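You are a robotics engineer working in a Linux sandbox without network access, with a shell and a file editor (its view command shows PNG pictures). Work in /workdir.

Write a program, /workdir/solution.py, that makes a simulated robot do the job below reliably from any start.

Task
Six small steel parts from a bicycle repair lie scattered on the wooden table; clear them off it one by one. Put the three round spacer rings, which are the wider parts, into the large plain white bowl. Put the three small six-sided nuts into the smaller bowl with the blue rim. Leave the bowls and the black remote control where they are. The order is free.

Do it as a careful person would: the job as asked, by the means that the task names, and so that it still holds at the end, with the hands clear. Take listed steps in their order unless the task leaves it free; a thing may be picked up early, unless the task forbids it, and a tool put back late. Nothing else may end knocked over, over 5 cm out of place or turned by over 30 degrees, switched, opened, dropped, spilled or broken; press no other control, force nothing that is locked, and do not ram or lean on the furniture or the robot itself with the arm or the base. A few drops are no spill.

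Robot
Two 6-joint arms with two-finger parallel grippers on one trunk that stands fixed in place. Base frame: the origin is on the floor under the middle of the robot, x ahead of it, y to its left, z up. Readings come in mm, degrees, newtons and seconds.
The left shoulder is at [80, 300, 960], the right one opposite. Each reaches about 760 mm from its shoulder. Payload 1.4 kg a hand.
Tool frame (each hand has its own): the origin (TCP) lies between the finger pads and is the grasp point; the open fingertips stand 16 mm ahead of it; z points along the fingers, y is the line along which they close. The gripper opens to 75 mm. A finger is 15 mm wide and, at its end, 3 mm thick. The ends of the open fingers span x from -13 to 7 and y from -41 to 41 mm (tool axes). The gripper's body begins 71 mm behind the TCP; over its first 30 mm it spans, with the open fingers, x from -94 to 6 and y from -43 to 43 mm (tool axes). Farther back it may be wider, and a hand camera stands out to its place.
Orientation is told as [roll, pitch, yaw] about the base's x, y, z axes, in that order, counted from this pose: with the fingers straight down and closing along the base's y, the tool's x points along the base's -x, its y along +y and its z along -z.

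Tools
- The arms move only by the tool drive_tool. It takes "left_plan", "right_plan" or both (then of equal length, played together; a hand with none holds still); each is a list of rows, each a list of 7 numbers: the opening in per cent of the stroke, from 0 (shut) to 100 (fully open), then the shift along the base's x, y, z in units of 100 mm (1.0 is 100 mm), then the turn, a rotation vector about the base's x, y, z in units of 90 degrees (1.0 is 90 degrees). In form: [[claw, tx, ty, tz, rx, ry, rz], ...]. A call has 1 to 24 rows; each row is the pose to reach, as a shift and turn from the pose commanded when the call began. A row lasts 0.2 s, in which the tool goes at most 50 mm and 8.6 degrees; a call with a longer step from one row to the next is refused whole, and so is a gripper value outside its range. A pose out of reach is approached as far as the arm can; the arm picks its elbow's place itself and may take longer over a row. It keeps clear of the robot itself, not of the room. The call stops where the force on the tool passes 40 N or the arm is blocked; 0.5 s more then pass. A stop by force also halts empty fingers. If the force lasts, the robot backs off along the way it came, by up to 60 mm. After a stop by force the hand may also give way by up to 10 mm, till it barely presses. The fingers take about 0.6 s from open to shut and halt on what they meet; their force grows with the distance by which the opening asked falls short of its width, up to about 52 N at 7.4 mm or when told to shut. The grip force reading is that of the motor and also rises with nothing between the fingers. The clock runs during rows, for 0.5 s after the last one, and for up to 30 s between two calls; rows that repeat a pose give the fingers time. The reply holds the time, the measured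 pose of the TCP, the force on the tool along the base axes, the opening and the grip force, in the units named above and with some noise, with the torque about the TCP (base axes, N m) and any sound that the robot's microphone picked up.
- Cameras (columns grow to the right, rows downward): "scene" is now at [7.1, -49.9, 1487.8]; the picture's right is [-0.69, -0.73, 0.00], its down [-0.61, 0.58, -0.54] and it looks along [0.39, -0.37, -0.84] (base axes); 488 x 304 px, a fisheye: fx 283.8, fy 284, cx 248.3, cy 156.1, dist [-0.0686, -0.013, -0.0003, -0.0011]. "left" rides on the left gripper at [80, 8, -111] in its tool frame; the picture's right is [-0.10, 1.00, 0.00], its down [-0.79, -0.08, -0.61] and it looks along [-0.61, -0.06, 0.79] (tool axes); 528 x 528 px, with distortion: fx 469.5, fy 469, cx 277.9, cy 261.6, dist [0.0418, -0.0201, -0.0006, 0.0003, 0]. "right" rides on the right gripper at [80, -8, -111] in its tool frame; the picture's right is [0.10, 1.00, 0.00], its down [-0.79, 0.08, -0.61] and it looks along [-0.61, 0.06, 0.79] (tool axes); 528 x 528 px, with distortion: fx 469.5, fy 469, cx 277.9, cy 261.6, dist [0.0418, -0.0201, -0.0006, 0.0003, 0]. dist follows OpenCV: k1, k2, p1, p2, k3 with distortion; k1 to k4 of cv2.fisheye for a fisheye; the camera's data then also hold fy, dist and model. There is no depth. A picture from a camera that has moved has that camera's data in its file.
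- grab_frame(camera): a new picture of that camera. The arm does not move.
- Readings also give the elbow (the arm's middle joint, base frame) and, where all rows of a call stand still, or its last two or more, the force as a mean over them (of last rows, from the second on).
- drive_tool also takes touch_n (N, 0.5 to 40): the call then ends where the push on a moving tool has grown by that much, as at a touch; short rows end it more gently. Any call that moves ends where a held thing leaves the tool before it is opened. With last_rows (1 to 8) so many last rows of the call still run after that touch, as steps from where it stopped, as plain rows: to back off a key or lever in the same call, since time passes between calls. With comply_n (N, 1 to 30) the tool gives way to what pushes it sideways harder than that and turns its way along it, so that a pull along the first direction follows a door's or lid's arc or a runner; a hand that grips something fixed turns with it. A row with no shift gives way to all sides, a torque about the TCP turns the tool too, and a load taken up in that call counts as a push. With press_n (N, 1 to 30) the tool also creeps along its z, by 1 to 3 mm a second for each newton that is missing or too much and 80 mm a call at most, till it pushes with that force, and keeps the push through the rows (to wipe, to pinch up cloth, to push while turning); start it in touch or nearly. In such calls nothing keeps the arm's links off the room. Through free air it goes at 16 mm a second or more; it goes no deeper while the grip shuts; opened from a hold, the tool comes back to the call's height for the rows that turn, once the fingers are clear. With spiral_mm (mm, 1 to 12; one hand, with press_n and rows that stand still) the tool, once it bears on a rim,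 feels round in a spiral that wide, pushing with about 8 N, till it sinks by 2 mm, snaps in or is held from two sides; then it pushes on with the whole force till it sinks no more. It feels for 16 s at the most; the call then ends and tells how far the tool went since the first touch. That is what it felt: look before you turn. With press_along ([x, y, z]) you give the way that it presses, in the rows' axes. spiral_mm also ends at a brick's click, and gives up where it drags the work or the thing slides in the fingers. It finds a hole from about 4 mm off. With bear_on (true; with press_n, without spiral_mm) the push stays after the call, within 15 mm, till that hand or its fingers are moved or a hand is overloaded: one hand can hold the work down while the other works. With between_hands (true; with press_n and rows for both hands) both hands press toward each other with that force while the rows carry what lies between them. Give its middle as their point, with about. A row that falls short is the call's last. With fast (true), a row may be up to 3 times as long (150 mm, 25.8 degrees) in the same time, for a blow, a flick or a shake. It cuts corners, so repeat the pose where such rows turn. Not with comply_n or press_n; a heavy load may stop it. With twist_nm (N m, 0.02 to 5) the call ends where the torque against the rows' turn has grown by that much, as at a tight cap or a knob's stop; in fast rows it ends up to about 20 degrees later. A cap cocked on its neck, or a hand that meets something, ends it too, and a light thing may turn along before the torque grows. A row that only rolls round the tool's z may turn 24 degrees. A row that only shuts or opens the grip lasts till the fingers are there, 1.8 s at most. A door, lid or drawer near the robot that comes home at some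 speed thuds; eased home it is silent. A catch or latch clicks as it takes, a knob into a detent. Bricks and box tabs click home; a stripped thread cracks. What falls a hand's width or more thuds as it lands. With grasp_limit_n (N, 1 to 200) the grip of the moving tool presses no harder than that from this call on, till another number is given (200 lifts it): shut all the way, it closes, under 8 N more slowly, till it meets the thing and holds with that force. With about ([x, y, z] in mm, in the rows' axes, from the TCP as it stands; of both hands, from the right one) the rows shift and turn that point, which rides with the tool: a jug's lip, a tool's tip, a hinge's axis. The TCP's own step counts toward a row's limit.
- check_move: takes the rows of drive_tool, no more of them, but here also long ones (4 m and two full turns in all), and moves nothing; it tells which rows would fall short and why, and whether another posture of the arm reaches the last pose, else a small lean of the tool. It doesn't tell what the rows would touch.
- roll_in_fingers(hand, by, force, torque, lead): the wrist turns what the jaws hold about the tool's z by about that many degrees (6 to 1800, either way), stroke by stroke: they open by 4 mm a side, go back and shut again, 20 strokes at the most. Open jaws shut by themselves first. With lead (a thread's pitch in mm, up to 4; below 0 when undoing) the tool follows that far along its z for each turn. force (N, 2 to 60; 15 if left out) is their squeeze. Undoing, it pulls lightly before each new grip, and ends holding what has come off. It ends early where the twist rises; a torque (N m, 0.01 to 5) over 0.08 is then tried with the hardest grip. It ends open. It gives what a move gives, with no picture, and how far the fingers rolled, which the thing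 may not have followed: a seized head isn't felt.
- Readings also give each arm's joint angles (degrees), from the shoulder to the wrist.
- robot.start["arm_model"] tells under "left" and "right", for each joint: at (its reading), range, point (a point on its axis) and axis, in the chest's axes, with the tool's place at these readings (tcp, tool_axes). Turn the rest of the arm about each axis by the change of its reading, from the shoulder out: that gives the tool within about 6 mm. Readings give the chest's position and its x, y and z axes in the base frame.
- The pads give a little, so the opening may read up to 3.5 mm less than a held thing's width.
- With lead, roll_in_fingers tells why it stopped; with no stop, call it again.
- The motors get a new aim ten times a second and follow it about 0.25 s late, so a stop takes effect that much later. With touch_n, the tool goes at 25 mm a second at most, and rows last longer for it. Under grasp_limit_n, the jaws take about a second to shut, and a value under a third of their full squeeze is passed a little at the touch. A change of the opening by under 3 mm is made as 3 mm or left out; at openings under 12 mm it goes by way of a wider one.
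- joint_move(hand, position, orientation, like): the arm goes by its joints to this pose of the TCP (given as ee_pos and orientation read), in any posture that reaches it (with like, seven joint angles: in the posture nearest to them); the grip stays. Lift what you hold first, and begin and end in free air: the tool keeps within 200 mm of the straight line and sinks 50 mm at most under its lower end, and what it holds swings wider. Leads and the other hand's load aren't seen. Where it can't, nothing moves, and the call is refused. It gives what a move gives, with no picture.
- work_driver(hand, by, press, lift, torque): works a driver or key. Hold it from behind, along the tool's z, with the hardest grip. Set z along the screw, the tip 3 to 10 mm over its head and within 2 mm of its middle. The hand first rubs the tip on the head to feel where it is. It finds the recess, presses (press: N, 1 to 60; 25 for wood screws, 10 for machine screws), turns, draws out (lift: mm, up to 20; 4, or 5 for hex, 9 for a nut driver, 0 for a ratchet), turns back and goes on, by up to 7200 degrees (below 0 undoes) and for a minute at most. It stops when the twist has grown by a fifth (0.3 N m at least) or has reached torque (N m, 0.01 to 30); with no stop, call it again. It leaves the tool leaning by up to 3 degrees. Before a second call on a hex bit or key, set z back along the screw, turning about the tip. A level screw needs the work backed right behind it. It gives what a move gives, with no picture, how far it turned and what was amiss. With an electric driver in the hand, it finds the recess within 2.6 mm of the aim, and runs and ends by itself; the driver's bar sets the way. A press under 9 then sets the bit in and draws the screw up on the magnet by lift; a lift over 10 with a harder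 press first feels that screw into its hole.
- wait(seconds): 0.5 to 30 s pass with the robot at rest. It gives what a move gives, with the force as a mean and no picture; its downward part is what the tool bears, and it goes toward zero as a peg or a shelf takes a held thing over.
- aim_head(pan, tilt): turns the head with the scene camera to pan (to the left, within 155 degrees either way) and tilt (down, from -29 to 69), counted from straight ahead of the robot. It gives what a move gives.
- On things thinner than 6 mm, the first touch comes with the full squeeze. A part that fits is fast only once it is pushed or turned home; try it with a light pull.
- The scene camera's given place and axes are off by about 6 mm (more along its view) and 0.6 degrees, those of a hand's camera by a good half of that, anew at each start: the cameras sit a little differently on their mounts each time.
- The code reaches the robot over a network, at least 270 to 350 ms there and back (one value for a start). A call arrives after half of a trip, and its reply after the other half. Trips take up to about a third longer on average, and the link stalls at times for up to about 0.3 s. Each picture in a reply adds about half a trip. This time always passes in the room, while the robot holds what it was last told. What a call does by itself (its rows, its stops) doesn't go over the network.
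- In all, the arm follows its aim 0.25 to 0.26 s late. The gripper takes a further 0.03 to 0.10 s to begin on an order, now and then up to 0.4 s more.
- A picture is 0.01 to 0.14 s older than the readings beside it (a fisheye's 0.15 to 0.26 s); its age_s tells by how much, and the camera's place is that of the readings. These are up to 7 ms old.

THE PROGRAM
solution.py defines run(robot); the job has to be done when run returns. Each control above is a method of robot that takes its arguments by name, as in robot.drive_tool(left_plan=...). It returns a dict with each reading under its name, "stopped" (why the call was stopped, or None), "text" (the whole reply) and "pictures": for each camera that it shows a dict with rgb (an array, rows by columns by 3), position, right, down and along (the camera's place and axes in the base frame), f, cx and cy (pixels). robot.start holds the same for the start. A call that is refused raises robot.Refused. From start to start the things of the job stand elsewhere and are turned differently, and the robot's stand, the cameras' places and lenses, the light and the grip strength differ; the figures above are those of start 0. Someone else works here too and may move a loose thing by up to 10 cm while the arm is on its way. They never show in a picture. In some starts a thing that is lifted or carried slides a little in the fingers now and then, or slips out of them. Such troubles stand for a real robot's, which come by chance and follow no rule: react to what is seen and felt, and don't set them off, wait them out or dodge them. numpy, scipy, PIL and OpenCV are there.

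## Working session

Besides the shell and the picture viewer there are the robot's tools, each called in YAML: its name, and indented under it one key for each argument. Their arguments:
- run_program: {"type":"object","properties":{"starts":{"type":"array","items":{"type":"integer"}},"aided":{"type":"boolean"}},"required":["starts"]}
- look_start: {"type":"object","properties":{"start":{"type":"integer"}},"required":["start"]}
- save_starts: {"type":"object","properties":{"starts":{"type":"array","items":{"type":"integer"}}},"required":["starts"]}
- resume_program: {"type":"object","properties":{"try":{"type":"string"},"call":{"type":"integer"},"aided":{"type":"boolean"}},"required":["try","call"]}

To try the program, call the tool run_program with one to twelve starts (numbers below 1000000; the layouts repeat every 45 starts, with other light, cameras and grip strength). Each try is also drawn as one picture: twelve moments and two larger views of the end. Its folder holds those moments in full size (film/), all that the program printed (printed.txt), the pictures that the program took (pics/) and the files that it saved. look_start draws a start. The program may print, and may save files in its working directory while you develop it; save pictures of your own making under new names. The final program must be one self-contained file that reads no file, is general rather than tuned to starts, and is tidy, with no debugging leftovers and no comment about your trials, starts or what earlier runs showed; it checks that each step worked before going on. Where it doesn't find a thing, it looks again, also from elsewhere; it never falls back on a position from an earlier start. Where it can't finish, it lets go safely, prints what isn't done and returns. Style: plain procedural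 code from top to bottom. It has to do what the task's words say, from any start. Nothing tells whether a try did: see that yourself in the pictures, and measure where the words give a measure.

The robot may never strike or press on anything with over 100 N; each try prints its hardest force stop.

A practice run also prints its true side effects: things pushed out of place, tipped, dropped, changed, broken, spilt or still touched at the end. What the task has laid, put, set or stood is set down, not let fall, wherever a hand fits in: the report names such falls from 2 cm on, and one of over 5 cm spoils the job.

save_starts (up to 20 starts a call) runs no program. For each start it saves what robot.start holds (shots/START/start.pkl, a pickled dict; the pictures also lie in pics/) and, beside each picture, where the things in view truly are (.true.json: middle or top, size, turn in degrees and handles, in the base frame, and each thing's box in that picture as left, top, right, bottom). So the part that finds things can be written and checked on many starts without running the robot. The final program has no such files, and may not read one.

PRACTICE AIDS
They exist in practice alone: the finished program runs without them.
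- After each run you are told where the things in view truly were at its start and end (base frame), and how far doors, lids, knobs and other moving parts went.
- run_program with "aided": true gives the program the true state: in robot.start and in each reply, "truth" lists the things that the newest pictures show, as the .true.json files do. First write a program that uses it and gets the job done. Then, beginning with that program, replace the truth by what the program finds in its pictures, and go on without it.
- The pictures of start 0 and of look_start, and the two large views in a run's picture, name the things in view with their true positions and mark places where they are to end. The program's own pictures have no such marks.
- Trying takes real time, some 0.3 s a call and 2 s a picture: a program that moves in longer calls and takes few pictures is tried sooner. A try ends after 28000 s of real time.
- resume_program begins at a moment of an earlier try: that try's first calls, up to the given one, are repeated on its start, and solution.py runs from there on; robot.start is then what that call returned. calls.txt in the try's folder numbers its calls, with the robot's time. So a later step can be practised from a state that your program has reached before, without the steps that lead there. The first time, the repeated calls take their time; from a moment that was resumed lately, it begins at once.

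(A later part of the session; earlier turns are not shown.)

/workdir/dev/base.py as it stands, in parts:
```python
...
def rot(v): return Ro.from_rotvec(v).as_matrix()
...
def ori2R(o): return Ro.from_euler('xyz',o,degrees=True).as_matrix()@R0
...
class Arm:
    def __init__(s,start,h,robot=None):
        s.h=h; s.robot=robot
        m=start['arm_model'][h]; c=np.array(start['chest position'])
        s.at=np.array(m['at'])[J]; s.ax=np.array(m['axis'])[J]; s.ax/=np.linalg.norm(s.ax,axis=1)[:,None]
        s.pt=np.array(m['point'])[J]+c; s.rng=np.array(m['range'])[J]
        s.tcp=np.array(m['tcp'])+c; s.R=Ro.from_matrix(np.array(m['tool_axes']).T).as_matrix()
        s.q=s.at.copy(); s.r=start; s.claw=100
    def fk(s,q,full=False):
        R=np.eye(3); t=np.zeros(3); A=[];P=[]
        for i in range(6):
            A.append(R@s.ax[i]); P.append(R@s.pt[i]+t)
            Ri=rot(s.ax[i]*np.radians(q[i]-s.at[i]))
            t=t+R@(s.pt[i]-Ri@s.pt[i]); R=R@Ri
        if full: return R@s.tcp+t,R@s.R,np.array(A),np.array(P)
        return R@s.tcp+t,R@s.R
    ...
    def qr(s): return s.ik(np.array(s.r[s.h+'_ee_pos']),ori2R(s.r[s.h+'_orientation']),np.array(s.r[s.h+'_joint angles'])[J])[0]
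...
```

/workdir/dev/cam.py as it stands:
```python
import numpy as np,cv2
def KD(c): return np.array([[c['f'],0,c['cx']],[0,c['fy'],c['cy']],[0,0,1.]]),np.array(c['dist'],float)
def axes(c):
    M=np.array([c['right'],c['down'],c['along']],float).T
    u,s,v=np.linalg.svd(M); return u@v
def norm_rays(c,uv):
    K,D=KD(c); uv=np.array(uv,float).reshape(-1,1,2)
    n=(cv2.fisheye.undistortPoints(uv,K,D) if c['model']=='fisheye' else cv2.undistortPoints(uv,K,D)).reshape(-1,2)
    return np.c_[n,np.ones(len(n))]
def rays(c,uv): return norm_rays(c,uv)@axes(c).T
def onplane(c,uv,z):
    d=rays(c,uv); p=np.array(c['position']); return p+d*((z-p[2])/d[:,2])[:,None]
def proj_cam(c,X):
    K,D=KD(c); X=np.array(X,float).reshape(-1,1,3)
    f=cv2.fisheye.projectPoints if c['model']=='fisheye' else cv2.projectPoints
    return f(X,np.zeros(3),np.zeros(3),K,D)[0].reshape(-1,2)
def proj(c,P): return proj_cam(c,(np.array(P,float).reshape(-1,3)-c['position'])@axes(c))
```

View /workdir/view/a.png

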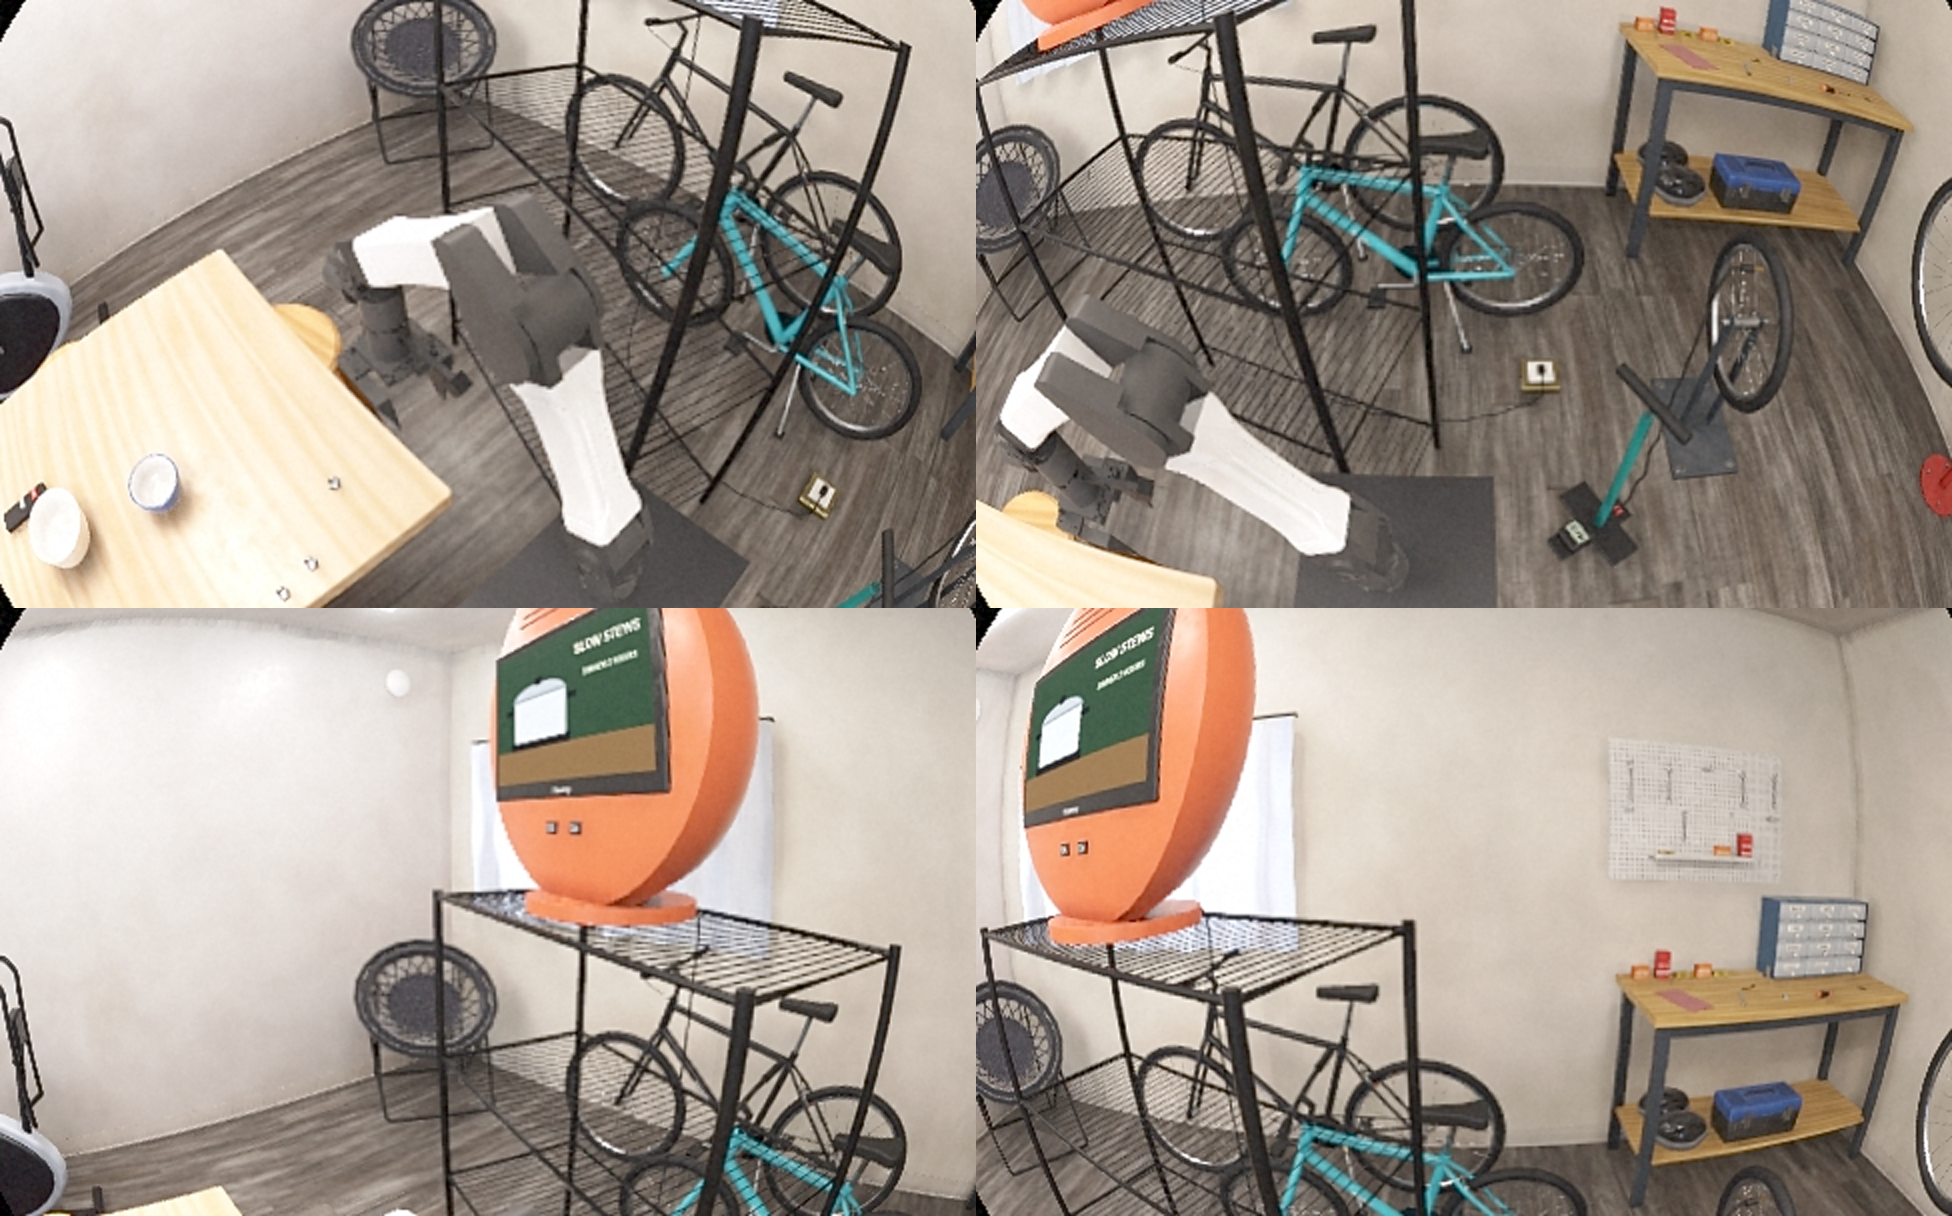

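```bash
cd /workdir/dev; cat > an2.py <<'E'
from cam import *
from base import *
import sys
np.set_printoptions(precision=1,suppress=True,linewidth=200)
def outline(t):
    c=np.array(t['centre']); 
    if t['name']=='axle nut':
        a=np.radians(t['yaw'])+np.arange(6)*np.pi/3; r=11; zs=(760,768)
    else:
        a=np.arange(24)*np.pi/12; r=17; zs=(760,770)
    return np.array([[c[0]+r*np.cos(x),c[1]+r*np.sin(x),z] for x in a for z in zs])
def data(run):
    st,L=pickle.load(open(f'../runs/{run}/log.pkl','rb'))
    out=[]
    for e in L:
        if e['name']!='grab_frame' or e['k']['camera']=='scene': continue
        h=e['h']; c=e['r']['pictures'][h]
        T=[t for t in e['r']['truth'] if 'box' in t and 'bowl' not in t['name']]
        good=[]
        for t in T:
            b=t['box']; uv=proj(c,outline(t)); 
            if min(b)<2 or max(b)>525: continue
            sz=np.ptp(uv,axis=0); 
            if (np.abs(np.array([b[2]-b[0],b[3]-b[1]])/sz-1)<.2).all(): good.append(t)
        out.append((h,c,good,e['last']))
    return st,out
if __name__=='__main__':
  for run in sys.argv[1:]:
    st,D=data(run)
    for h,c,T,last in D:
        if len(T)<3: continue
        p=np.array(last[h+'_ee_pos']); R=ori2R(last[h+'_orientation'])
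        def f(x):
            dR=rot(np.radians(x[3:])); pos=p+x[:3]+dR@(c['position']-p); A=dR@axes(c)
            r=[]
            for t in T:
                uv=proj_cam(c,(outline(t)-pos)@A); b=np.array(t['box'],float)
                r+=list((uv.min(0)+uv.max(0))/2-(b[:2]+b[2:])/2)
            return np.r_[r,x[:3]/15,x[3:]/6]
        s=least_squares(f,np.zeros(6)); sd=np.sqrt(np.diag(np.linalg.inv(s.jac.T@s.jac)))
        print(run,h[0],len(T),np.array(last[h+'_joint angles'])[J].round(0),'dp',s.x[:3],'dr',s.x[3:],'tool dr',R.T@s.x[3:],'sd',sd[:3].max().round(1),sd[3:].max().round(1),'res',np.abs(s.fun[:-6]).max().round(1))
E
python3 an2.py 005_start0 005_start14 005_start26 | cut -c5-
```

```text
(no output)
```

```bash
cd /workdir/dev; python3 - <<'E'
from an2 import *
st,L=pickle.load(open(f'../runs/005_start26/log.pkl','rb'))
n=0
for e in L:
    if e['name']=='grab_frame' and e['k']['camera']!='scene':
        c=e['r']['pictures'][e['h']]
        if n in (0,15):
            for t in e['r']['truth']: print(t, proj(c,t['centre']))
        n+=1
E
ls ../runs/005_start26/pics | head -8
```

```text
{'name': 'stem spacer', 'centre': [485.0, 370.0, 765.0], 'size': [34.0, 29.0, 10.0], 'yaw': 119.0, 'tilt': 0, 'foot_top_z': [760.0, 770.0]} [[704.6 153.6]]
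{'name': 'cereal bowl', 'centre': [615.0, 147.0, 796.0], 'size': [150.0, 146.0, 71.0], 'yaw': -14.0, 'tilt': 0, 'foot_top_z': [760.0, 831.0]} [[361.2 320.4]]
{'name': 'stem spacer', 'centre': [492.0, 227.0, 765.0], 'size': [34.0, 29.0, 10.0], 'yaw': -83.0, 'tilt': 0, 'foot_top_z': [760.0, 770.0]} [[443.2 201.2]]
{'name': 'stem spacer', 'centre': [414.0, -47.0, 765.0], 'size': [34.0, 29.0, 10.0], 'yaw': 35.0, 'tilt': 0, 'foot_top_z': [760.0, 770.0]} [[ 46.8 197.5]]
{'name': 'axle nut', 'centre': [567.0, -189.0, 764.0], 'size': [22.0, 19.0, 8.0], 'yaw': -52.0, 'tilt': 0, 'foot_top_z': [760.0, 768.0]} [[ 44.1 302. ]]
{'name': 'prep bowl', 'centre': [703.0, -60.0, 786.0], 'size': [104.0, 101.0, 51.0], 'yaw': 30.0, 'tilt': 0, 'foot_top_z': [760.0, 811.0]} [[204.6 354.7]]
{'name': 'axle nut', 'centre': [545.0, -13.0, 764.0], 'size': [22.0, 19.0, 8.0], 'yaw': 25.0, 'tilt': 0, 'foot_top_z': [760.0, 768.0]} [[177.2 274.3]]
{'name': 'axle nut', 'centre': [487.0, -162.0, 764.0], 'size': [22.0, 19.0, 8.0], 'yaw': 76.0, 'tilt': 0, 'foot_top_z': [760.0, 768.0]} [[  4.5 263.3]]
{'name': 'stem spacer', 'centre': [485.0, 370.0, 765.0], 'size': [34.0, 29.0, 10.0], 'yaw': 119.0, 'tilt': 0, 'foot_top_z': [760.0, 770.0]} [[373.4 281.9]]
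{'name': 'cereal bowl', 'centre': [615.0, 147.0, 796.0], 'size': [150.0, 146.0, 71.0], 'yaw': -14.0, 'tilt': 0, 'foot_top_z': [760.0, 831.0]} [[173.7 254. ]]
{'name': 'stem spacer', 'centre': [492.0, 227.0, 765.0], 'size': [34.0, 29.0, 10.0], 'yaw': -83.0, 'tilt': 0, 'foot_top_z': [760.0, 770.0]} [[313.2 238.4]]
{'name': 'stem spacer', 'centre': [414.0, -47.0, 765.0], 'size': [34.0, 29.0, 10.0], 'yaw': 35.0, 'tilt': 0, 'foot_top_z': [760.0, 770.0]} [[185.3  11.1]]
{'name': 'axle nut', 'centre': [567.0, -189.0, 764.0], 'size': [22.0, 19.0, 8.0], 'yaw': -52.0, 'tilt': 0, 'foot_top_z': [760.0, 768.0]} [[-236.2  -75.1]]
{'name': 'prep bowl', 'centre': [703.0, -60.0, 786.0], 'size': [104.0, 101.0, 51.0], 'yaw': 30.0, 'tilt': 0, 'foot_top_z': [760.0, 811.0]} [[-79.1 165.2]]
{'name': 'axle nut', 'centre': [545.0, -13.0, 764.0], 'size': [22.0, 19.0, 8.0], 'yaw': 25.0, 'tilt': 0, 'foot_top_z': [760.0, 768.0]} [[ 92.3 120.4]]
{'name': 'axle nut', 'centre': [487.0, -162.0, 764.0], 'size': [22.0, 19.0, 8.0], 'yaw': 76.0, 'tilt': 0, 'foot_top_z': [760.0, 768.0]} [[-114.8 -118.4]]
000_left.json
000_left.png
000_right.json
000_right.png
000_scene.json
000_scene.png
005_scene.json
005_scene.png
```

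```bash
cd /workdir/dev; python3 - <<'E'
import cv2,numpy as np,json
C=[]
for s in range(45):
  for c in ('right','left'):
    im=cv2.imread(f'../shots/{s}/pics/000_{c}.png')
    for t in json.load(open(f'../shots/{s}/pics/000_{c}.true.json'))['things']:
        if 'box' in t and 'bowl' not in t['name']:
            b=t['box']; x,y=(b[0]+b[2])//2,(b[1]+b[3])//2; w=b[2]-b[0]
            if min(x,y)>45 and max(x,y)<483: C.append((t['name'],w,cv2.resize(im[y-40:y+40,x-40:x+40],(160,160),interpolation=cv2.INTER_CUBIC)))
R=[c[2] for c in sorted(C,key=lambda c:-c[1]) if c[0]=='stem spacer'][:30]
N=[c[2] for c in sorted(C,key=lambda c:-c[1]) if c[0]!='stem spacer'][:20]
A=R+N
cv2.imwrite('/workdir/view/a.png',np.vstack([np.hstack(A[i*10:i*10+10]) for i in range(5)]))
E
```

```text
(no output)
```

View /workdir/view/a.png

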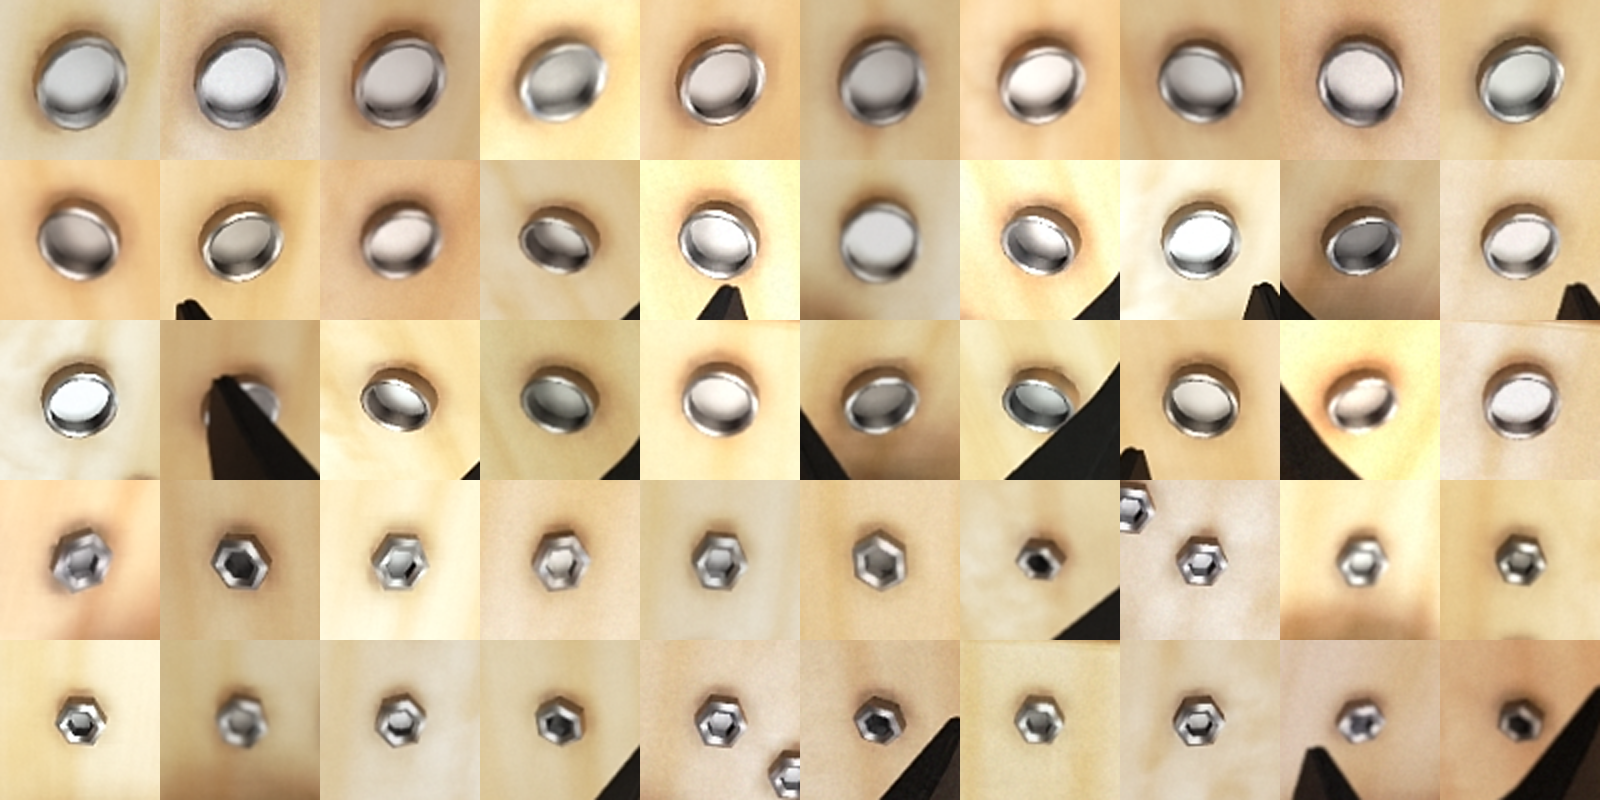

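```bash
cd /workdir/dev; cat > vis.py <<'E'
import numpy as np,cv2
from scipy import ndimage as ndi
from scipy.optimize import least_squares
TABLE=760.
SHAPE={'ring':(17.,10.),'nut':(9.5,8.)}
class View:
    def __init__(s,pic):
        s.pic=pic; s.rgb=np.asarray(pic['rgb'])
        s.pos=np.array(pic['position'],float)
        u,_,v=np.linalg.svd(np.array([pic['right'],pic['down'],pic['along']],float).T); s.axes=u@v
        s.K=np.array([[pic['f'],0,pic['cx']],[0,pic.get('fy',pic['f']),pic['cy']],[0,0,1.]])
        s.D=np.array(pic['dist'],float); s.fish=pic['model']=='fisheye'
    def project(s,P):
        X=(np.asarray(P,float)-s.pos)@s.axes
        z=np.maximum(X[...,2],1e-3); x=X[...,0]/z; y=X[...,1]/z
        r2=x*x+y*y
        if s.fish:
            r=np.sqrt(r2)+1e-9; t=np.arctan(r); t2=t*t
            k=t*(1+t2*(s.D[0]+t2*(s.D[1]+t2*(s.D[2]+t2*s.D[3]))))/r
            x,y=x*k,y*k
        else:
            r2=np.minimum(r2,1.2); k=1+r2*(s.D[0]+r2*(s.D[1]+r2*s.D[4]))
            x,y=x*k+2*s.D[2]*x*y+s.D[3]*(r2+2*x*x),y*k+s.D[2]*(r2+2*y*y)+2*s.D[3]*x*y
        return np.stack([s.K[0,0]*x+s.K[0,2],s.K[1,1]*y+s.K[1,2]],-1)
    def rays(s,uv):
        uv=np.array(uv,float).reshape(-1,1,2)
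        n=(cv2.fisheye.undistortPoints if s.fish else cv2.undistortPoints)(uv,s.K,s.D).reshape(-1,2)
        return np.c_[n,np.ones(len(n))]@s.axes.T
    def on_plane(s,uv,z):
        d=s.rays(uv); return s.pos+d*((z-s.pos[2])/d[:,2])[:,None]
    def sample(s,img,P,fill=np.nan):
        uv=np.clip(s.project(P),-50,2000).astype(np.float32)
        shape=uv.shape[:-1]; uv=uv.reshape(-1,shape[-1],2)
        out=cv2.remap(img,uv[...,0],uv[...,1],cv2.INTER_LINEAR,borderMode=cv2.BORDER_CONSTANT,borderValue=(fill,)*4)
        return out.reshape(shape+img.shape[2:])
def tones(rgb,blur=.8):
    f=cv2.GaussianBlur(rgb.astype(np.float32),(0,0),blur)
    warm=np.log((.6*f[...,0]+.4*f[...,1]+12)/(f[...,2]+12))
    lum=np.log(f.mean(2)+25)
    return warm,lum
def outline(kind,yaw,n=48):
    a=(np.arange(n)+.5)*2*np.pi/n
    if kind=='ring':
        nrm=np.c_[np.cos(a),np.sin(a)]; return 17*nrm,nrm
    side=np.floor(a/(np.pi/3)); f=yaw+side*np.pi/3
    nrm=np.c_[np.cos(f),np.sin(f)]; t=(a/(np.pi/3)-side-.5)*9.6
    return 9.5*nrm+t[:,None]*np.c_[-nrm[:,1],nrm[:,0]],nrm
def fit_part(view,warm,lum,kind,near,reach,scales=(.9,.95,1,1.05,1.1),px=.5):
    R,H=SHAPE[kind]; half=reach+R*1.35+4; n=int(half/px)
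    g=np.arange(-n,n+1)*px; X,Y=np.meshgrid(near[0]+g,near[1]+g,indexing='ij')
    P=np.stack([X,Y,np.full_like(X,TABLE+H)],-1)
    W=view.sample(warm,P); L=view.sample(lum,P)
    ok=np.isfinite(W); W=np.nan_to_num(W); L=np.nan_to_num(L)
    ok=cv2.erode(ok.astype(np.uint8),np.ones((9,9)))
    d=lambda I,ax: ndi.gaussian_filter(I,.6/px,order=(1,0) if ax==0 else (0,1))/px*ok
    Wx,Wy,Lx,Ly=d(W,0),d(W,1),d(L,0),d(L,1)
    m=int(reach/px); best=None
    yaws=[0] if kind=='ring' else np.radians(np.arange(0,60,7.5))
    maps={}
    for yaw in yaws:
        pts,nrm=outline(kind,yaw)
        E=[]
        for nv in nrm:
            key=tuple(nv.round(3))
            if key not in maps: maps[key]=np.tanh((Wx*nv[0]+Wy*nv[1])/.08)+.5*np.tanh(np.abs(Lx*nv[0]+Ly*nv[1])/.12)-.5*np.tanh(np.abs(-Lx*nv[1]+Ly*nv[0])/.12)
            E.append(maps[key])
        for s in scales:
            acc=0
            for (i,j),e in zip(np.round(pts*s/px).astype(int)+n,E): acc=acc+e[i-m:i+m+1,j-m:j+m+1]
            k=np.unravel_index(acc.argmax(),acc.shape); sc=acc[k]/len(pts)
            if best is None or sc>best[0]: best=(sc,(k[0]-m)*px,(k[1]-m)*px,s,yaw)
    def score(x):
        pts,nrm=outline(kind,x[3],96); c=((pts*x[2]+x[:2])/px+n).T
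        v=[ndi.map_coordinates(I,c,order=1) for I in (Wx,Wy,Lx,Ly)]
        return -np.mean(np.tanh((v[0]*nrm[:,0]+v[1]*nrm[:,1])/.16)+.5*np.tanh(np.abs(v[2]*nrm[:,0]+v[3]*nrm[:,1])/.24))
    from scipy.optimize import minimize
    x0=np.array(best[1:]); r=minimize(score,x0,method='Nelder-Mead',options=dict(initial_simplex=np.vstack([x0,x0+np.diag([.4,.4,.025,.06])]),xatol=.003,fatol=1e-4))
    x=r.x
    return dict(kind=kind,at=np.array([near[0]+x[0],near[1]+x[1],TABLE+H]),scale=x[2],yaw=x[3],score=best[0])
def draw(view,img,f,col=(0,255,0)):
    pts,_=outline(f['kind'],f['yaw'],48); P=f['at']+np.c_[pts*f['scale'],np.zeros(len(pts))]
    for u in view.project(P): cv2.circle(img,tuple(np.round(u*16).astype(int)),6,col,-1,shift=4)
E
cat > an2.py <<'E'
from vis import *
from base import *
import sys
np.set_printoptions(precision=1,suppress=True,linewidth=200)
def data(run):
    st,L=pickle.load(open(f'../runs/{run}/log.pkl','rb'))
    out=[];ims=[]
    for e in L:
        if e['name']!='grab_frame' or e['k']['camera']=='scene': continue
        h=e['h']; v=View(e['r']['pictures'][h]); w,l=tones(v.rgb); im=v.rgb[...,::-1].copy(); obs=[]
        for t in e['r']['truth']:
            if 'bowl' in t['name']: continue
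            u=v.project(t['centre'])
            if min(u)<15 or max(u)>512: continue
            f=fit_part(v,w,l,'ring' if 'spacer' in t['name'] else 'nut',t['centre'],32,px=.7)
            draw(v,im,f,(0,255,0) if f['score']>.6 else (0,0,255)); cv2.putText(im,'%.2f %.2f'%(f['score'],f['scale']),tuple((v.project(f['at'])+[-25,-20]).astype(int)),0,.5,(255,0,0),1)
            cv2.drawMarker(im,tuple(u.astype(int)),(255,0,255),0,8)
            if f['score']>.6: obs.append((np.r_[t['centre'][:2],f['at'][2]],v.project(f['at']),f,t))
        ims.append(im); v.rgb=None; v.pic=None
        out.append((h,v,obs,e['last']))
    return st['arm_model'],out,ims
if __name__=='__main__':
  for run in sys.argv[1:]:
    am,D,ims=data(run); pickle.dump((am,D),open(f'{run}.obs','wb'))
    ims=ims[::2][:12]
    cv2.imwrite('../view/a.png',np.vstack([np.hstack(ims[i*4:i*4+4]) for i in range(3)]))
    for h,v,O,last in D:
        if len(O)<3: continue
        p=np.array(last[h+'_ee_pos']); R=ori2R(last[h+'_orientation']); pos,ax=v.pos.copy(),v.axes.copy()
        def f(x):
            dR=rot(np.radians(x[3:])); v.pos=p+x[:3]+dR@(pos-p); v.axes=dR@ax
            return np.r_[np.concatenate([v.project(o[0])-o[1] for o in O]),x[:3]/15,x[3:]/6]
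        s=least_squares(f,np.zeros(6),loss='soft_l1'); sd=np.sqrt(np.diag(np.linalg.inv(s.jac.T@s.jac)))
        print(run,h[0],len(O),np.array(last[h+'_joint angles'])[J].round(0),'dp',s.x[:3],'dr',s.x[3:],'tool dr',R.T@s.x[3:],'sd',sd[:3].max().round(1),sd[3:].max().round(1),'res',np.abs(s.fun[:-6]).max().round(1))
E
time python3 an2.py 005_start0 005_start14 005_start26 | cut -c10-
```

```text
14 l 3 [50. 41. 64. 57. 88. 10.] dp [ 129.1   57.9 -176.2] dr [-33.7  84.4  -0.9] tool dr [ 76.7  40.1 -27.5] sd 11.4 1.7 res 1.1
14 l 3 [ 40.   9. 114.  42.  85.  -2.] dp [-1.3 -2.5  0.2] dr [-0.9 -1.9  1.1] tool dr [-0.9 -2.1 -0.8] sd 8.1 1.5 res 0.1
14 l 3 [  5.  -9. 139.  24.  60. -35.] dp [-1.8 -1.5  4. ] dr [-0.7 -1.8  0.4] tool dr [-0.9 -1.7  0.4] sd 1.4 0.4 res 0.0
14 l 3 [59. 14. 89. 65. 91. -3.] dp [ 0.6 14.1 24.5] dr [-8.9 13.2 21.9] tool dr [ 11.4  -0.9 -24.5] sd 37.5 4.4 res 30.2
14 l 3 [49. 25. 68. 81. 92. -1.] dp [ 7.6 18.4  9.1] dr [-4.8 10.9 16.4] tool dr [  9.8   3.9 -17.3] sd 17.9 3.3 res 23.6
14 l 4 [49. 35. 69. 64. 96. 12.] dp [ 83.5  43.9 -13.5] dr [-9.3 27.1 -1.1] tool dr [23.2 16.5 -3.3] sd 25.3 7.4 res 39.9
14 l 4 [ 50.  35.  64.  64.  81. -31.] dp [-3.  -3.9  1.3] dr [-0.5 -1.3  0.9] tool dr [-1.5 -0.6 -0.5] sd 5.0 1.4 res 0.2
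14 l 4 [61. 24. 74. 72. 96. 49.] dp [-44.5 -28.8   6. ] dr [  6.3 -10.1   1.6] tool dr [-8.3 -8.7  0.5] sd 16.0 2.9 res 44.6
14 l 6 [ 60.   9.  97.  66. 100.  37.] dp [-1.5 -4.9  3.2] dr [-0.9 -0.9  0.4] tool dr [ 0.4 -1.1 -0.5] sd 2.0 0.5 res 0.5
14 l 4 [ 46.   6. 105.  51.  92.   5.] dp [39.8 38.4 16.4] dr [-5.4 13.1  0.1] tool dr [12.   6.5 -3.9] sd 20.9 4.9 res 36.3
14 l 3 [ 37.  27.  84.  55.  82. -32.] dp [ 153.5   40.  -162.9] dr [-24.   41.1 -17.1] tool dr [49.7 -8.4  3.8] sd 12.5 2.4 res 1.2
26 l 3 [ 24.  -4. 128.  34.  89.  12.] dp [-2.1  3.8  0.2] dr [-0.7  1.7  1.3] tool dr [ 0.4  1.4 -1.7] sd 4.8 1.0 res 0.0
26 l 3 [38. 23. 94. 46. 99. 31.] dp [0.3 7.3 1.3] dr [-0.5  2.4  1.1] tool dr [ 0.3  2.3 -1.4] sd 3.1 0.7 res 0.1
26 l 3 [38. 15. 95. 62. 93. 32.] dp [ 1.2  4.5 -0.1] dr [-0.2  1.5  1.3] tool dr [ 0.2  1.4 -1.4] sd 10.4 1.7 res 0.1
26 l 3 [ 62.  18.  90.  59. 106.  45.] dp [-0.4  7.1  1.2] dr [0.7 1.7 1.2] tool dr [-0.6  1.9 -1. ] sd 5.1 0.8 res 0.1
26 l 4 [45. 58. 29. 82. 96. 22.] dp [1.4 8.6 1.5] dr [-0.1  2.2  1.4] tool dr [ 0.6  2.  -1.5] sd 2.8 0.8 res 0.3
26 l 3 [ 51.  31.  80.  49. 110.  41.] dp [ 0.   8.1 -3.3] dr [0.1 1.7 1.1] tool dr [-0.4  1.7 -1. ] sd 3.7 0.9 res 0.1
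26 l 4 [ 46.  13. 100.  43. 104.  46.] dp [-0.4  8.1 -1. ] dr [-0.1  2.   0.8] tool dr [-0.4  1.8 -1.1] sd 3.2 0.6 res 0.2
26 l 3 [ 48.  22.  92.  47. 114.  40.] dp [ 0.1  8.4 -0.2] dr [-0.4  2.1  1. ] tool dr [ 0.   2.1 -0.9] sd 3.3 0.6 res 0.1
26 r 4 [ 35.  16. 109.  32.  99.  26.] dp [ 7.3  1.  -8.5] dr [-0.3 -0.1 -2. ] tool dr [ 1.1 -0.1  1.7] sd 1.7 0.5 res 0.4
26 r 3 [ 48.  27.  90.  46. 100.  21.] dp [ 7.9  0.8 -9.7] dr [-0.6 -0.5 -2.3] tool dr [ 1.5 -0.1  1.9] sd 3.8 0.8 res 0.1
26 r 4 [21. 42. 58. 73. 90. -4.] dp [ 4.3  3.1 -8.2] dr [-1.8  0.8 -2.1] tool dr [1.6 1.5 1.9] sd 2.1 0.7 res 0.5
26 r 3 [ 11.  28.  70.  72.  78. -59.] dp [ -2.2   3.1 -10.2] dr [-1.4  1.1 -2.1] tool dr [0.  1.8 2. ] sd 6.2 1.6 res 0.0
26 r 3 [ 52.  24.  86.  58. 106.  64.] dp [ 7.2 -1.5 -5.7] dr [-0.1 -1.4 -2.2] tool dr [ 0.5 -1.6  2. ] sd 8.3 1.7 res 0.4
26 r 3 [ 22.  27.  69.  69.  87. -28.] dp [ 3.4  3.6 -7.9] dr [-1.5  1.  -2. ] tool dr [0.7 1.9 1.8] sd 7.0 1.6 res 0.1
26 r 3 [ 21.  36.  74.  65.  88. -24.] dp [ 1.1  5.  -8.7] dr [-2.4  0.6 -2.2] tool dr [1.5 2.1 2. ] sd 4.3 1.9 res 0.1
26 r 3 [33. 35. 69. 63. 94. 26.] dp [ 6.7  2.2 -7.7] dr [-1.1  0.2 -2.4] tool dr [1.6 0.3 2.1] sd 3.2 1.1 res 0.1
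real	0m8.909s
user	0m8.774s
sys	0m0.288s
```

View /workdir/view/a.png

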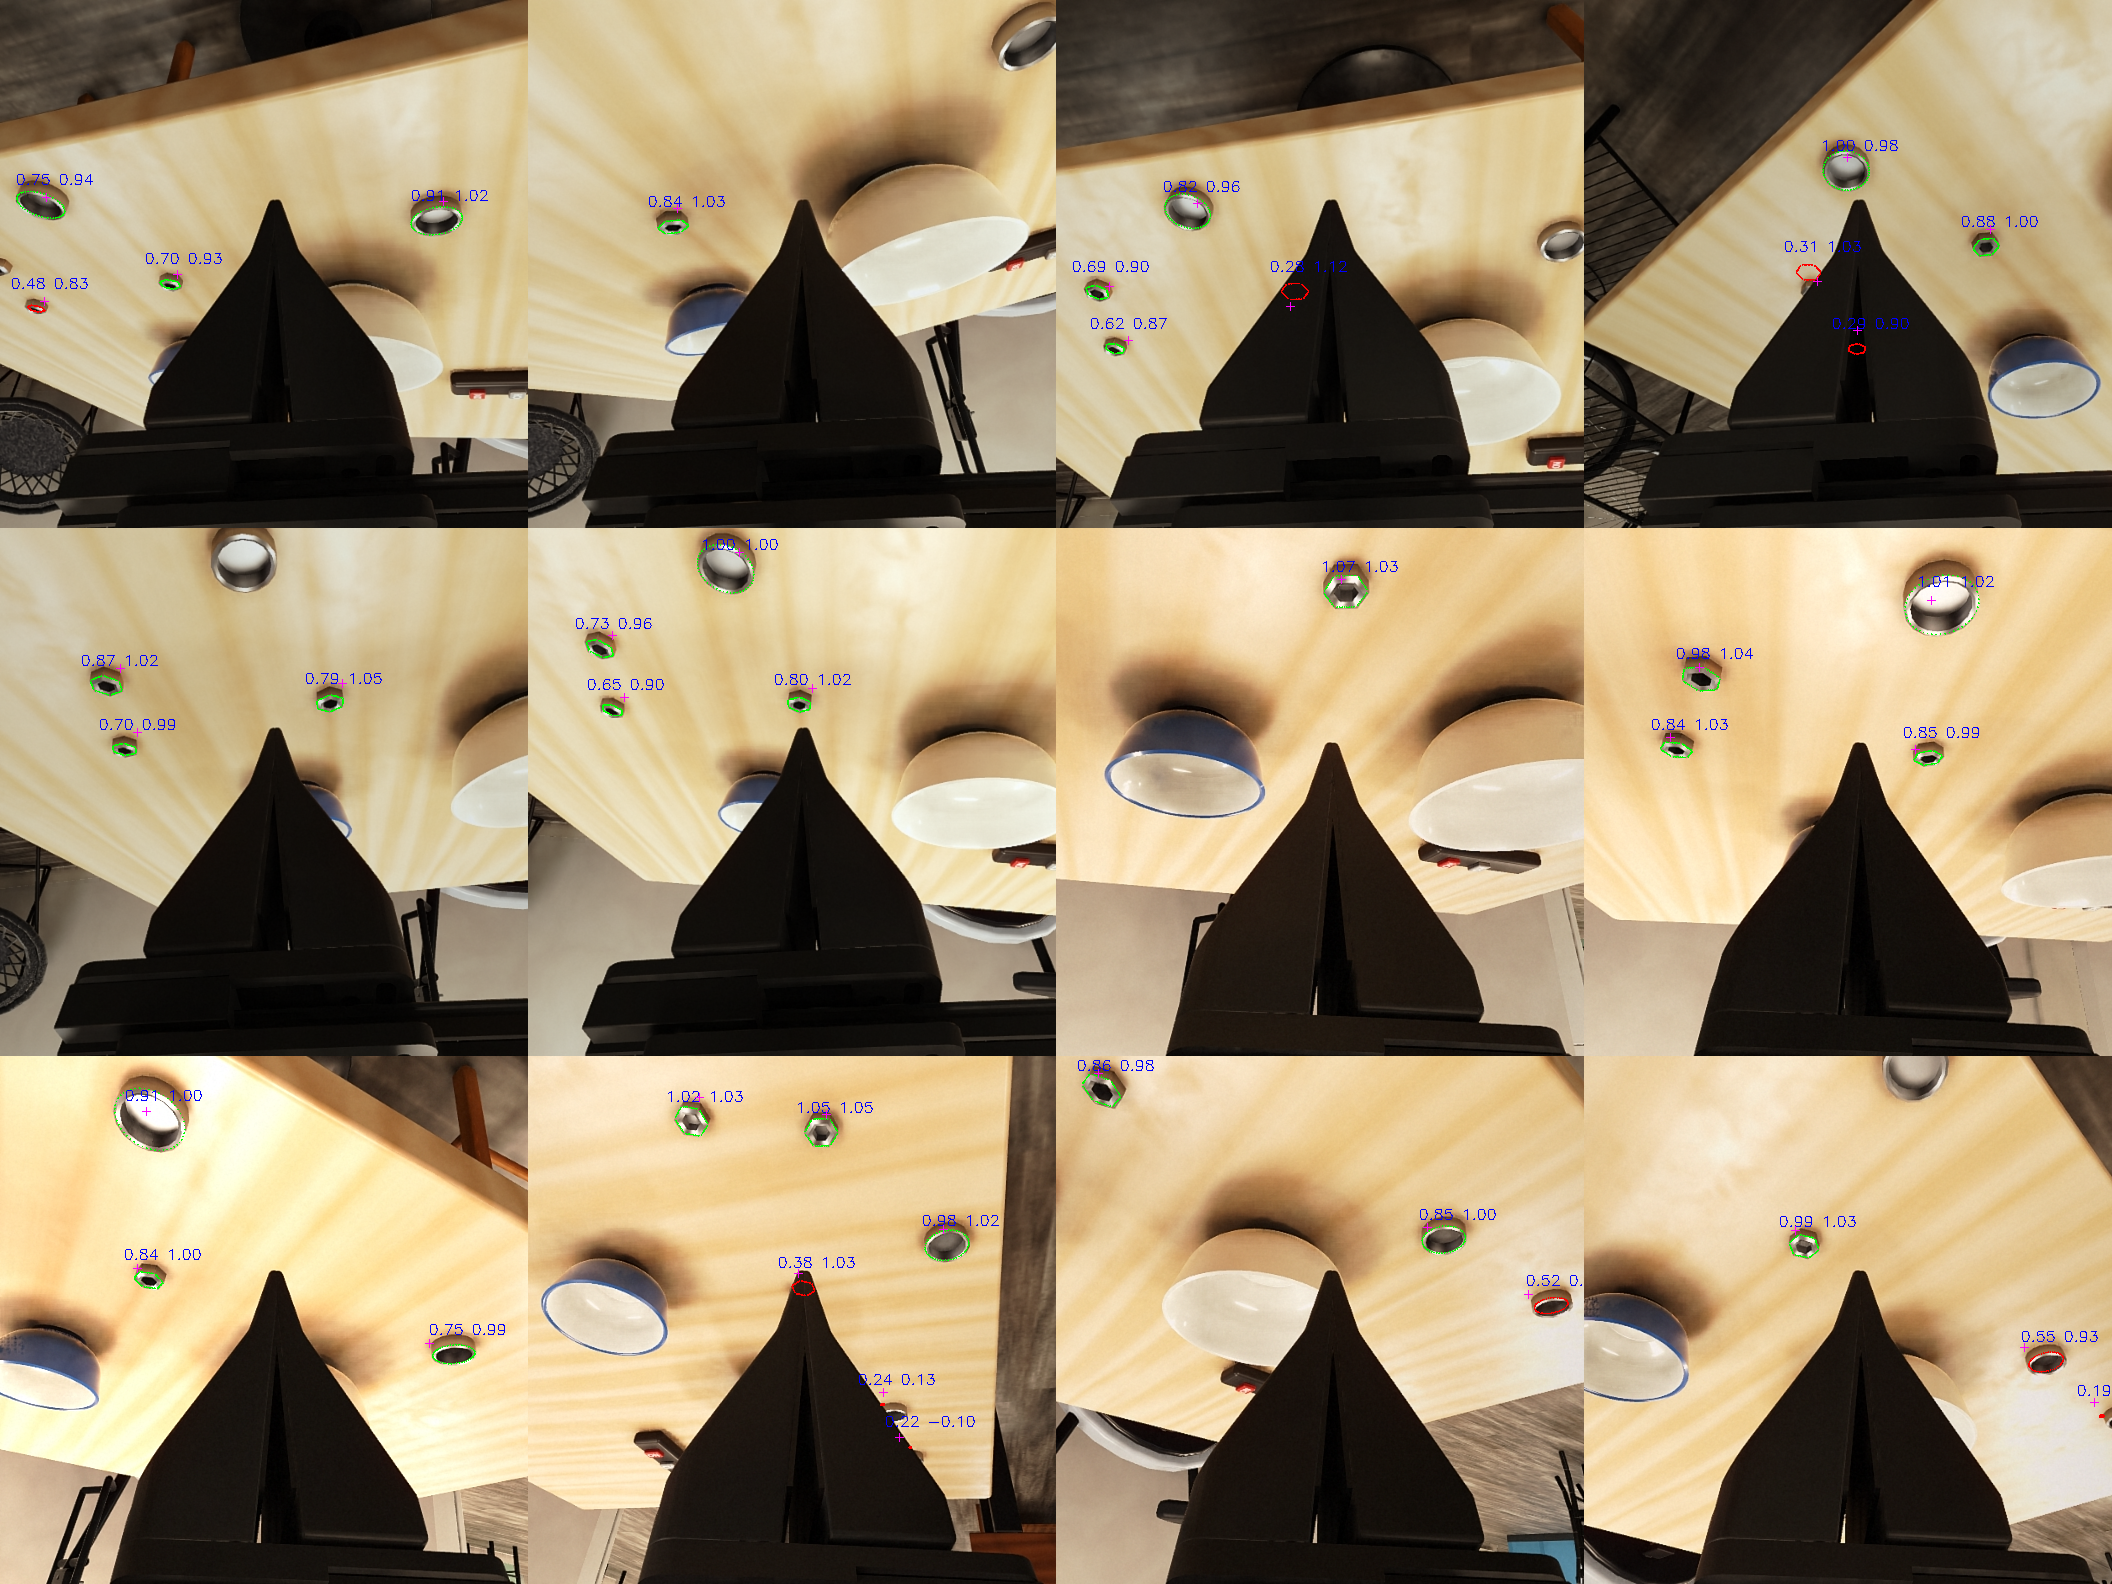

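```bash
cd /workdir/dev; cat > an3.py <<'E'
from vis import *
from base import *
import sys
np.set_printoptions(precision=2,suppress=True,linewidth=200)
for run in sys.argv[1:]:
  am,D=pickle.load(open(f'{run}.obs','rb'))
  for hand in ('left','right'):
    a=Arm({'arm_model':am,'chest position':[0,0,960]},hand); V=[]
    for h,v,O,last in D:
        if h!=hand or not O: continue
        a.r=last; q=a.qr(); p,R=a.fk(q)
        V.append((v,O,q,R.T@(v.pos-p),R.T@v.axes))
    n=sum(len(x[1]) for x in V)
    if n<12: continue
    for name,mask in (('joints',[1]*6+[0]*6+[0]*3),('tool',[0]*6+[1]*6+[0]*3),('joints+cam',[1]*12+[0]*3),('all',[1]*15)):
      sig=np.r_[[1.5]*6,[3]*3,[.4]*3,[1]*3] if name!='tool' else np.r_[[1]*6,[10]*3,[4]*3,[1]*3]
      def f(x):
        x=x*mask; r=[]
        for v,O,q,t,M in V:
            p,R,A,P=a.fk(q,True); g=np.array([np.cross((p+P[4])/2-P[i],[0,0,-1])@A[i] for i in (1,2,3)])/400
            p,R=a.fk(q+x[:6]+np.r_[0,g*x[12:15],0,0]); v.pos=p+R@(t+x[6:9]); v.axes=R@rot(np.radians(x[9:12]))@M
            r+=[v.project(o[0])-o[1] for o in O]
        return np.r_[np.concatenate(r),x/sig]
      s=least_squares(f,np.zeros(15),loss='cauchy',f_scale=3); s=least_squares(f,s.x,loss='cauchy',f_scale=1.5)
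      r=np.abs(s.fun[:-15])
      print(run,hand,n,name,'med %.2f p85 %.2f'%(np.median(r),np.percentile(r,85)),s.x[np.array(mask)>0])
E
python3 an3.py 005_start0 005_start14 005_start26
```

```text
005_start0 left 15 joints med 1.17 p85 3.82 [-0.73  0.42 -0.81  3.3   1.47  3.05]
005_start0 left 15 tool med 5.51 p85 19.13 [ 12.52   0.8  -34.1   -2.51   2.06   1.49]
005_start0 left 15 joints+cam med 0.59 p85 2.21 [-0.51  0.88 -0.32  2.69  1.51  3.08  0.11 -0.04 -0.39 -0.19 -1.12 -0.09]
005_start0 left 15 all med 0.67 p85 1.35 [-0.74  1.72 -1.97  3.12  1.1   2.83 -0.56  0.    1.7  -0.19 -0.67 -0.09 -0.36 -0.14  7.42]
005_start14 left 41 joints med 1.70 p85 10.65 [ 0.3   0.   -0.78 -0.05  0.17  0.47]
005_start14 left 41 tool med 2.31 p85 9.72 [ 0.34  2.81 -2.48  0.7  -1.   -0.33]
005_start14 left 41 joints+cam med 0.74 p85 9.91 [-0.13  0.89 -0.15 -1.12 -0.18  0.44  1.68 -0.64 -7.44  0.1  -0.6   0.  ]
005_start14 left 41 all med 0.68 p85 9.83 [-0.17  0.28  0.41 -1.34 -0.22  0.41  0.74 -0.96 -7.54  0.05 -0.45  0.02  0.35 -0.23 -0.34]
005_start26 left 32 joints med 0.68 p85 1.77 [-1.34  0.03 -0.22  1.49 -1.49  0.43]
005_start26 left 32 tool med 1.91 p85 4.95 [ 0.16  4.36 -4.49 -0.17  1.58 -1.33]
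005_start26 left 32 joints+cam med 0.47 p85 1.03 [-1.15  0.64 -0.13  1.19 -1.37  0.45 -1.76  1.78 -4.6   0.24 -0.11 -0.11]
005_start26 left 32 all med 0.43 p85 0.89 [-1.06  0.46 -1.07  1.39 -1.24  0.54 -2.03  1.99 -3.62  0.31 -0.   -0.12  0.13  1.01  0.3 ]
005_start26 right 44 joints med 1.37 p85 4.27 [ 0.64  1.2  -0.54  0.1   1.89  2.44]
005_start26 right 44 tool med 3.24 p85 7.38 [-10.42   8.75   6.27   2.02   2.24   1.8 ]
005_start26 right 44 joints+cam med 0.63 p85 1.60 [ 0.44  0.85  0.31 -0.21  2.07  2.53 -6.27  2.43  2.08 -0.2   0.27  0.03]
005_start26 right 44 all med 0.66 p85 1.54 [ 0.41  1.58 -0.23  0.1   2.04  2.5  -5.78  2.57  2.   -0.17  0.18  0.02 -0.41  0.1  -0.09]
```

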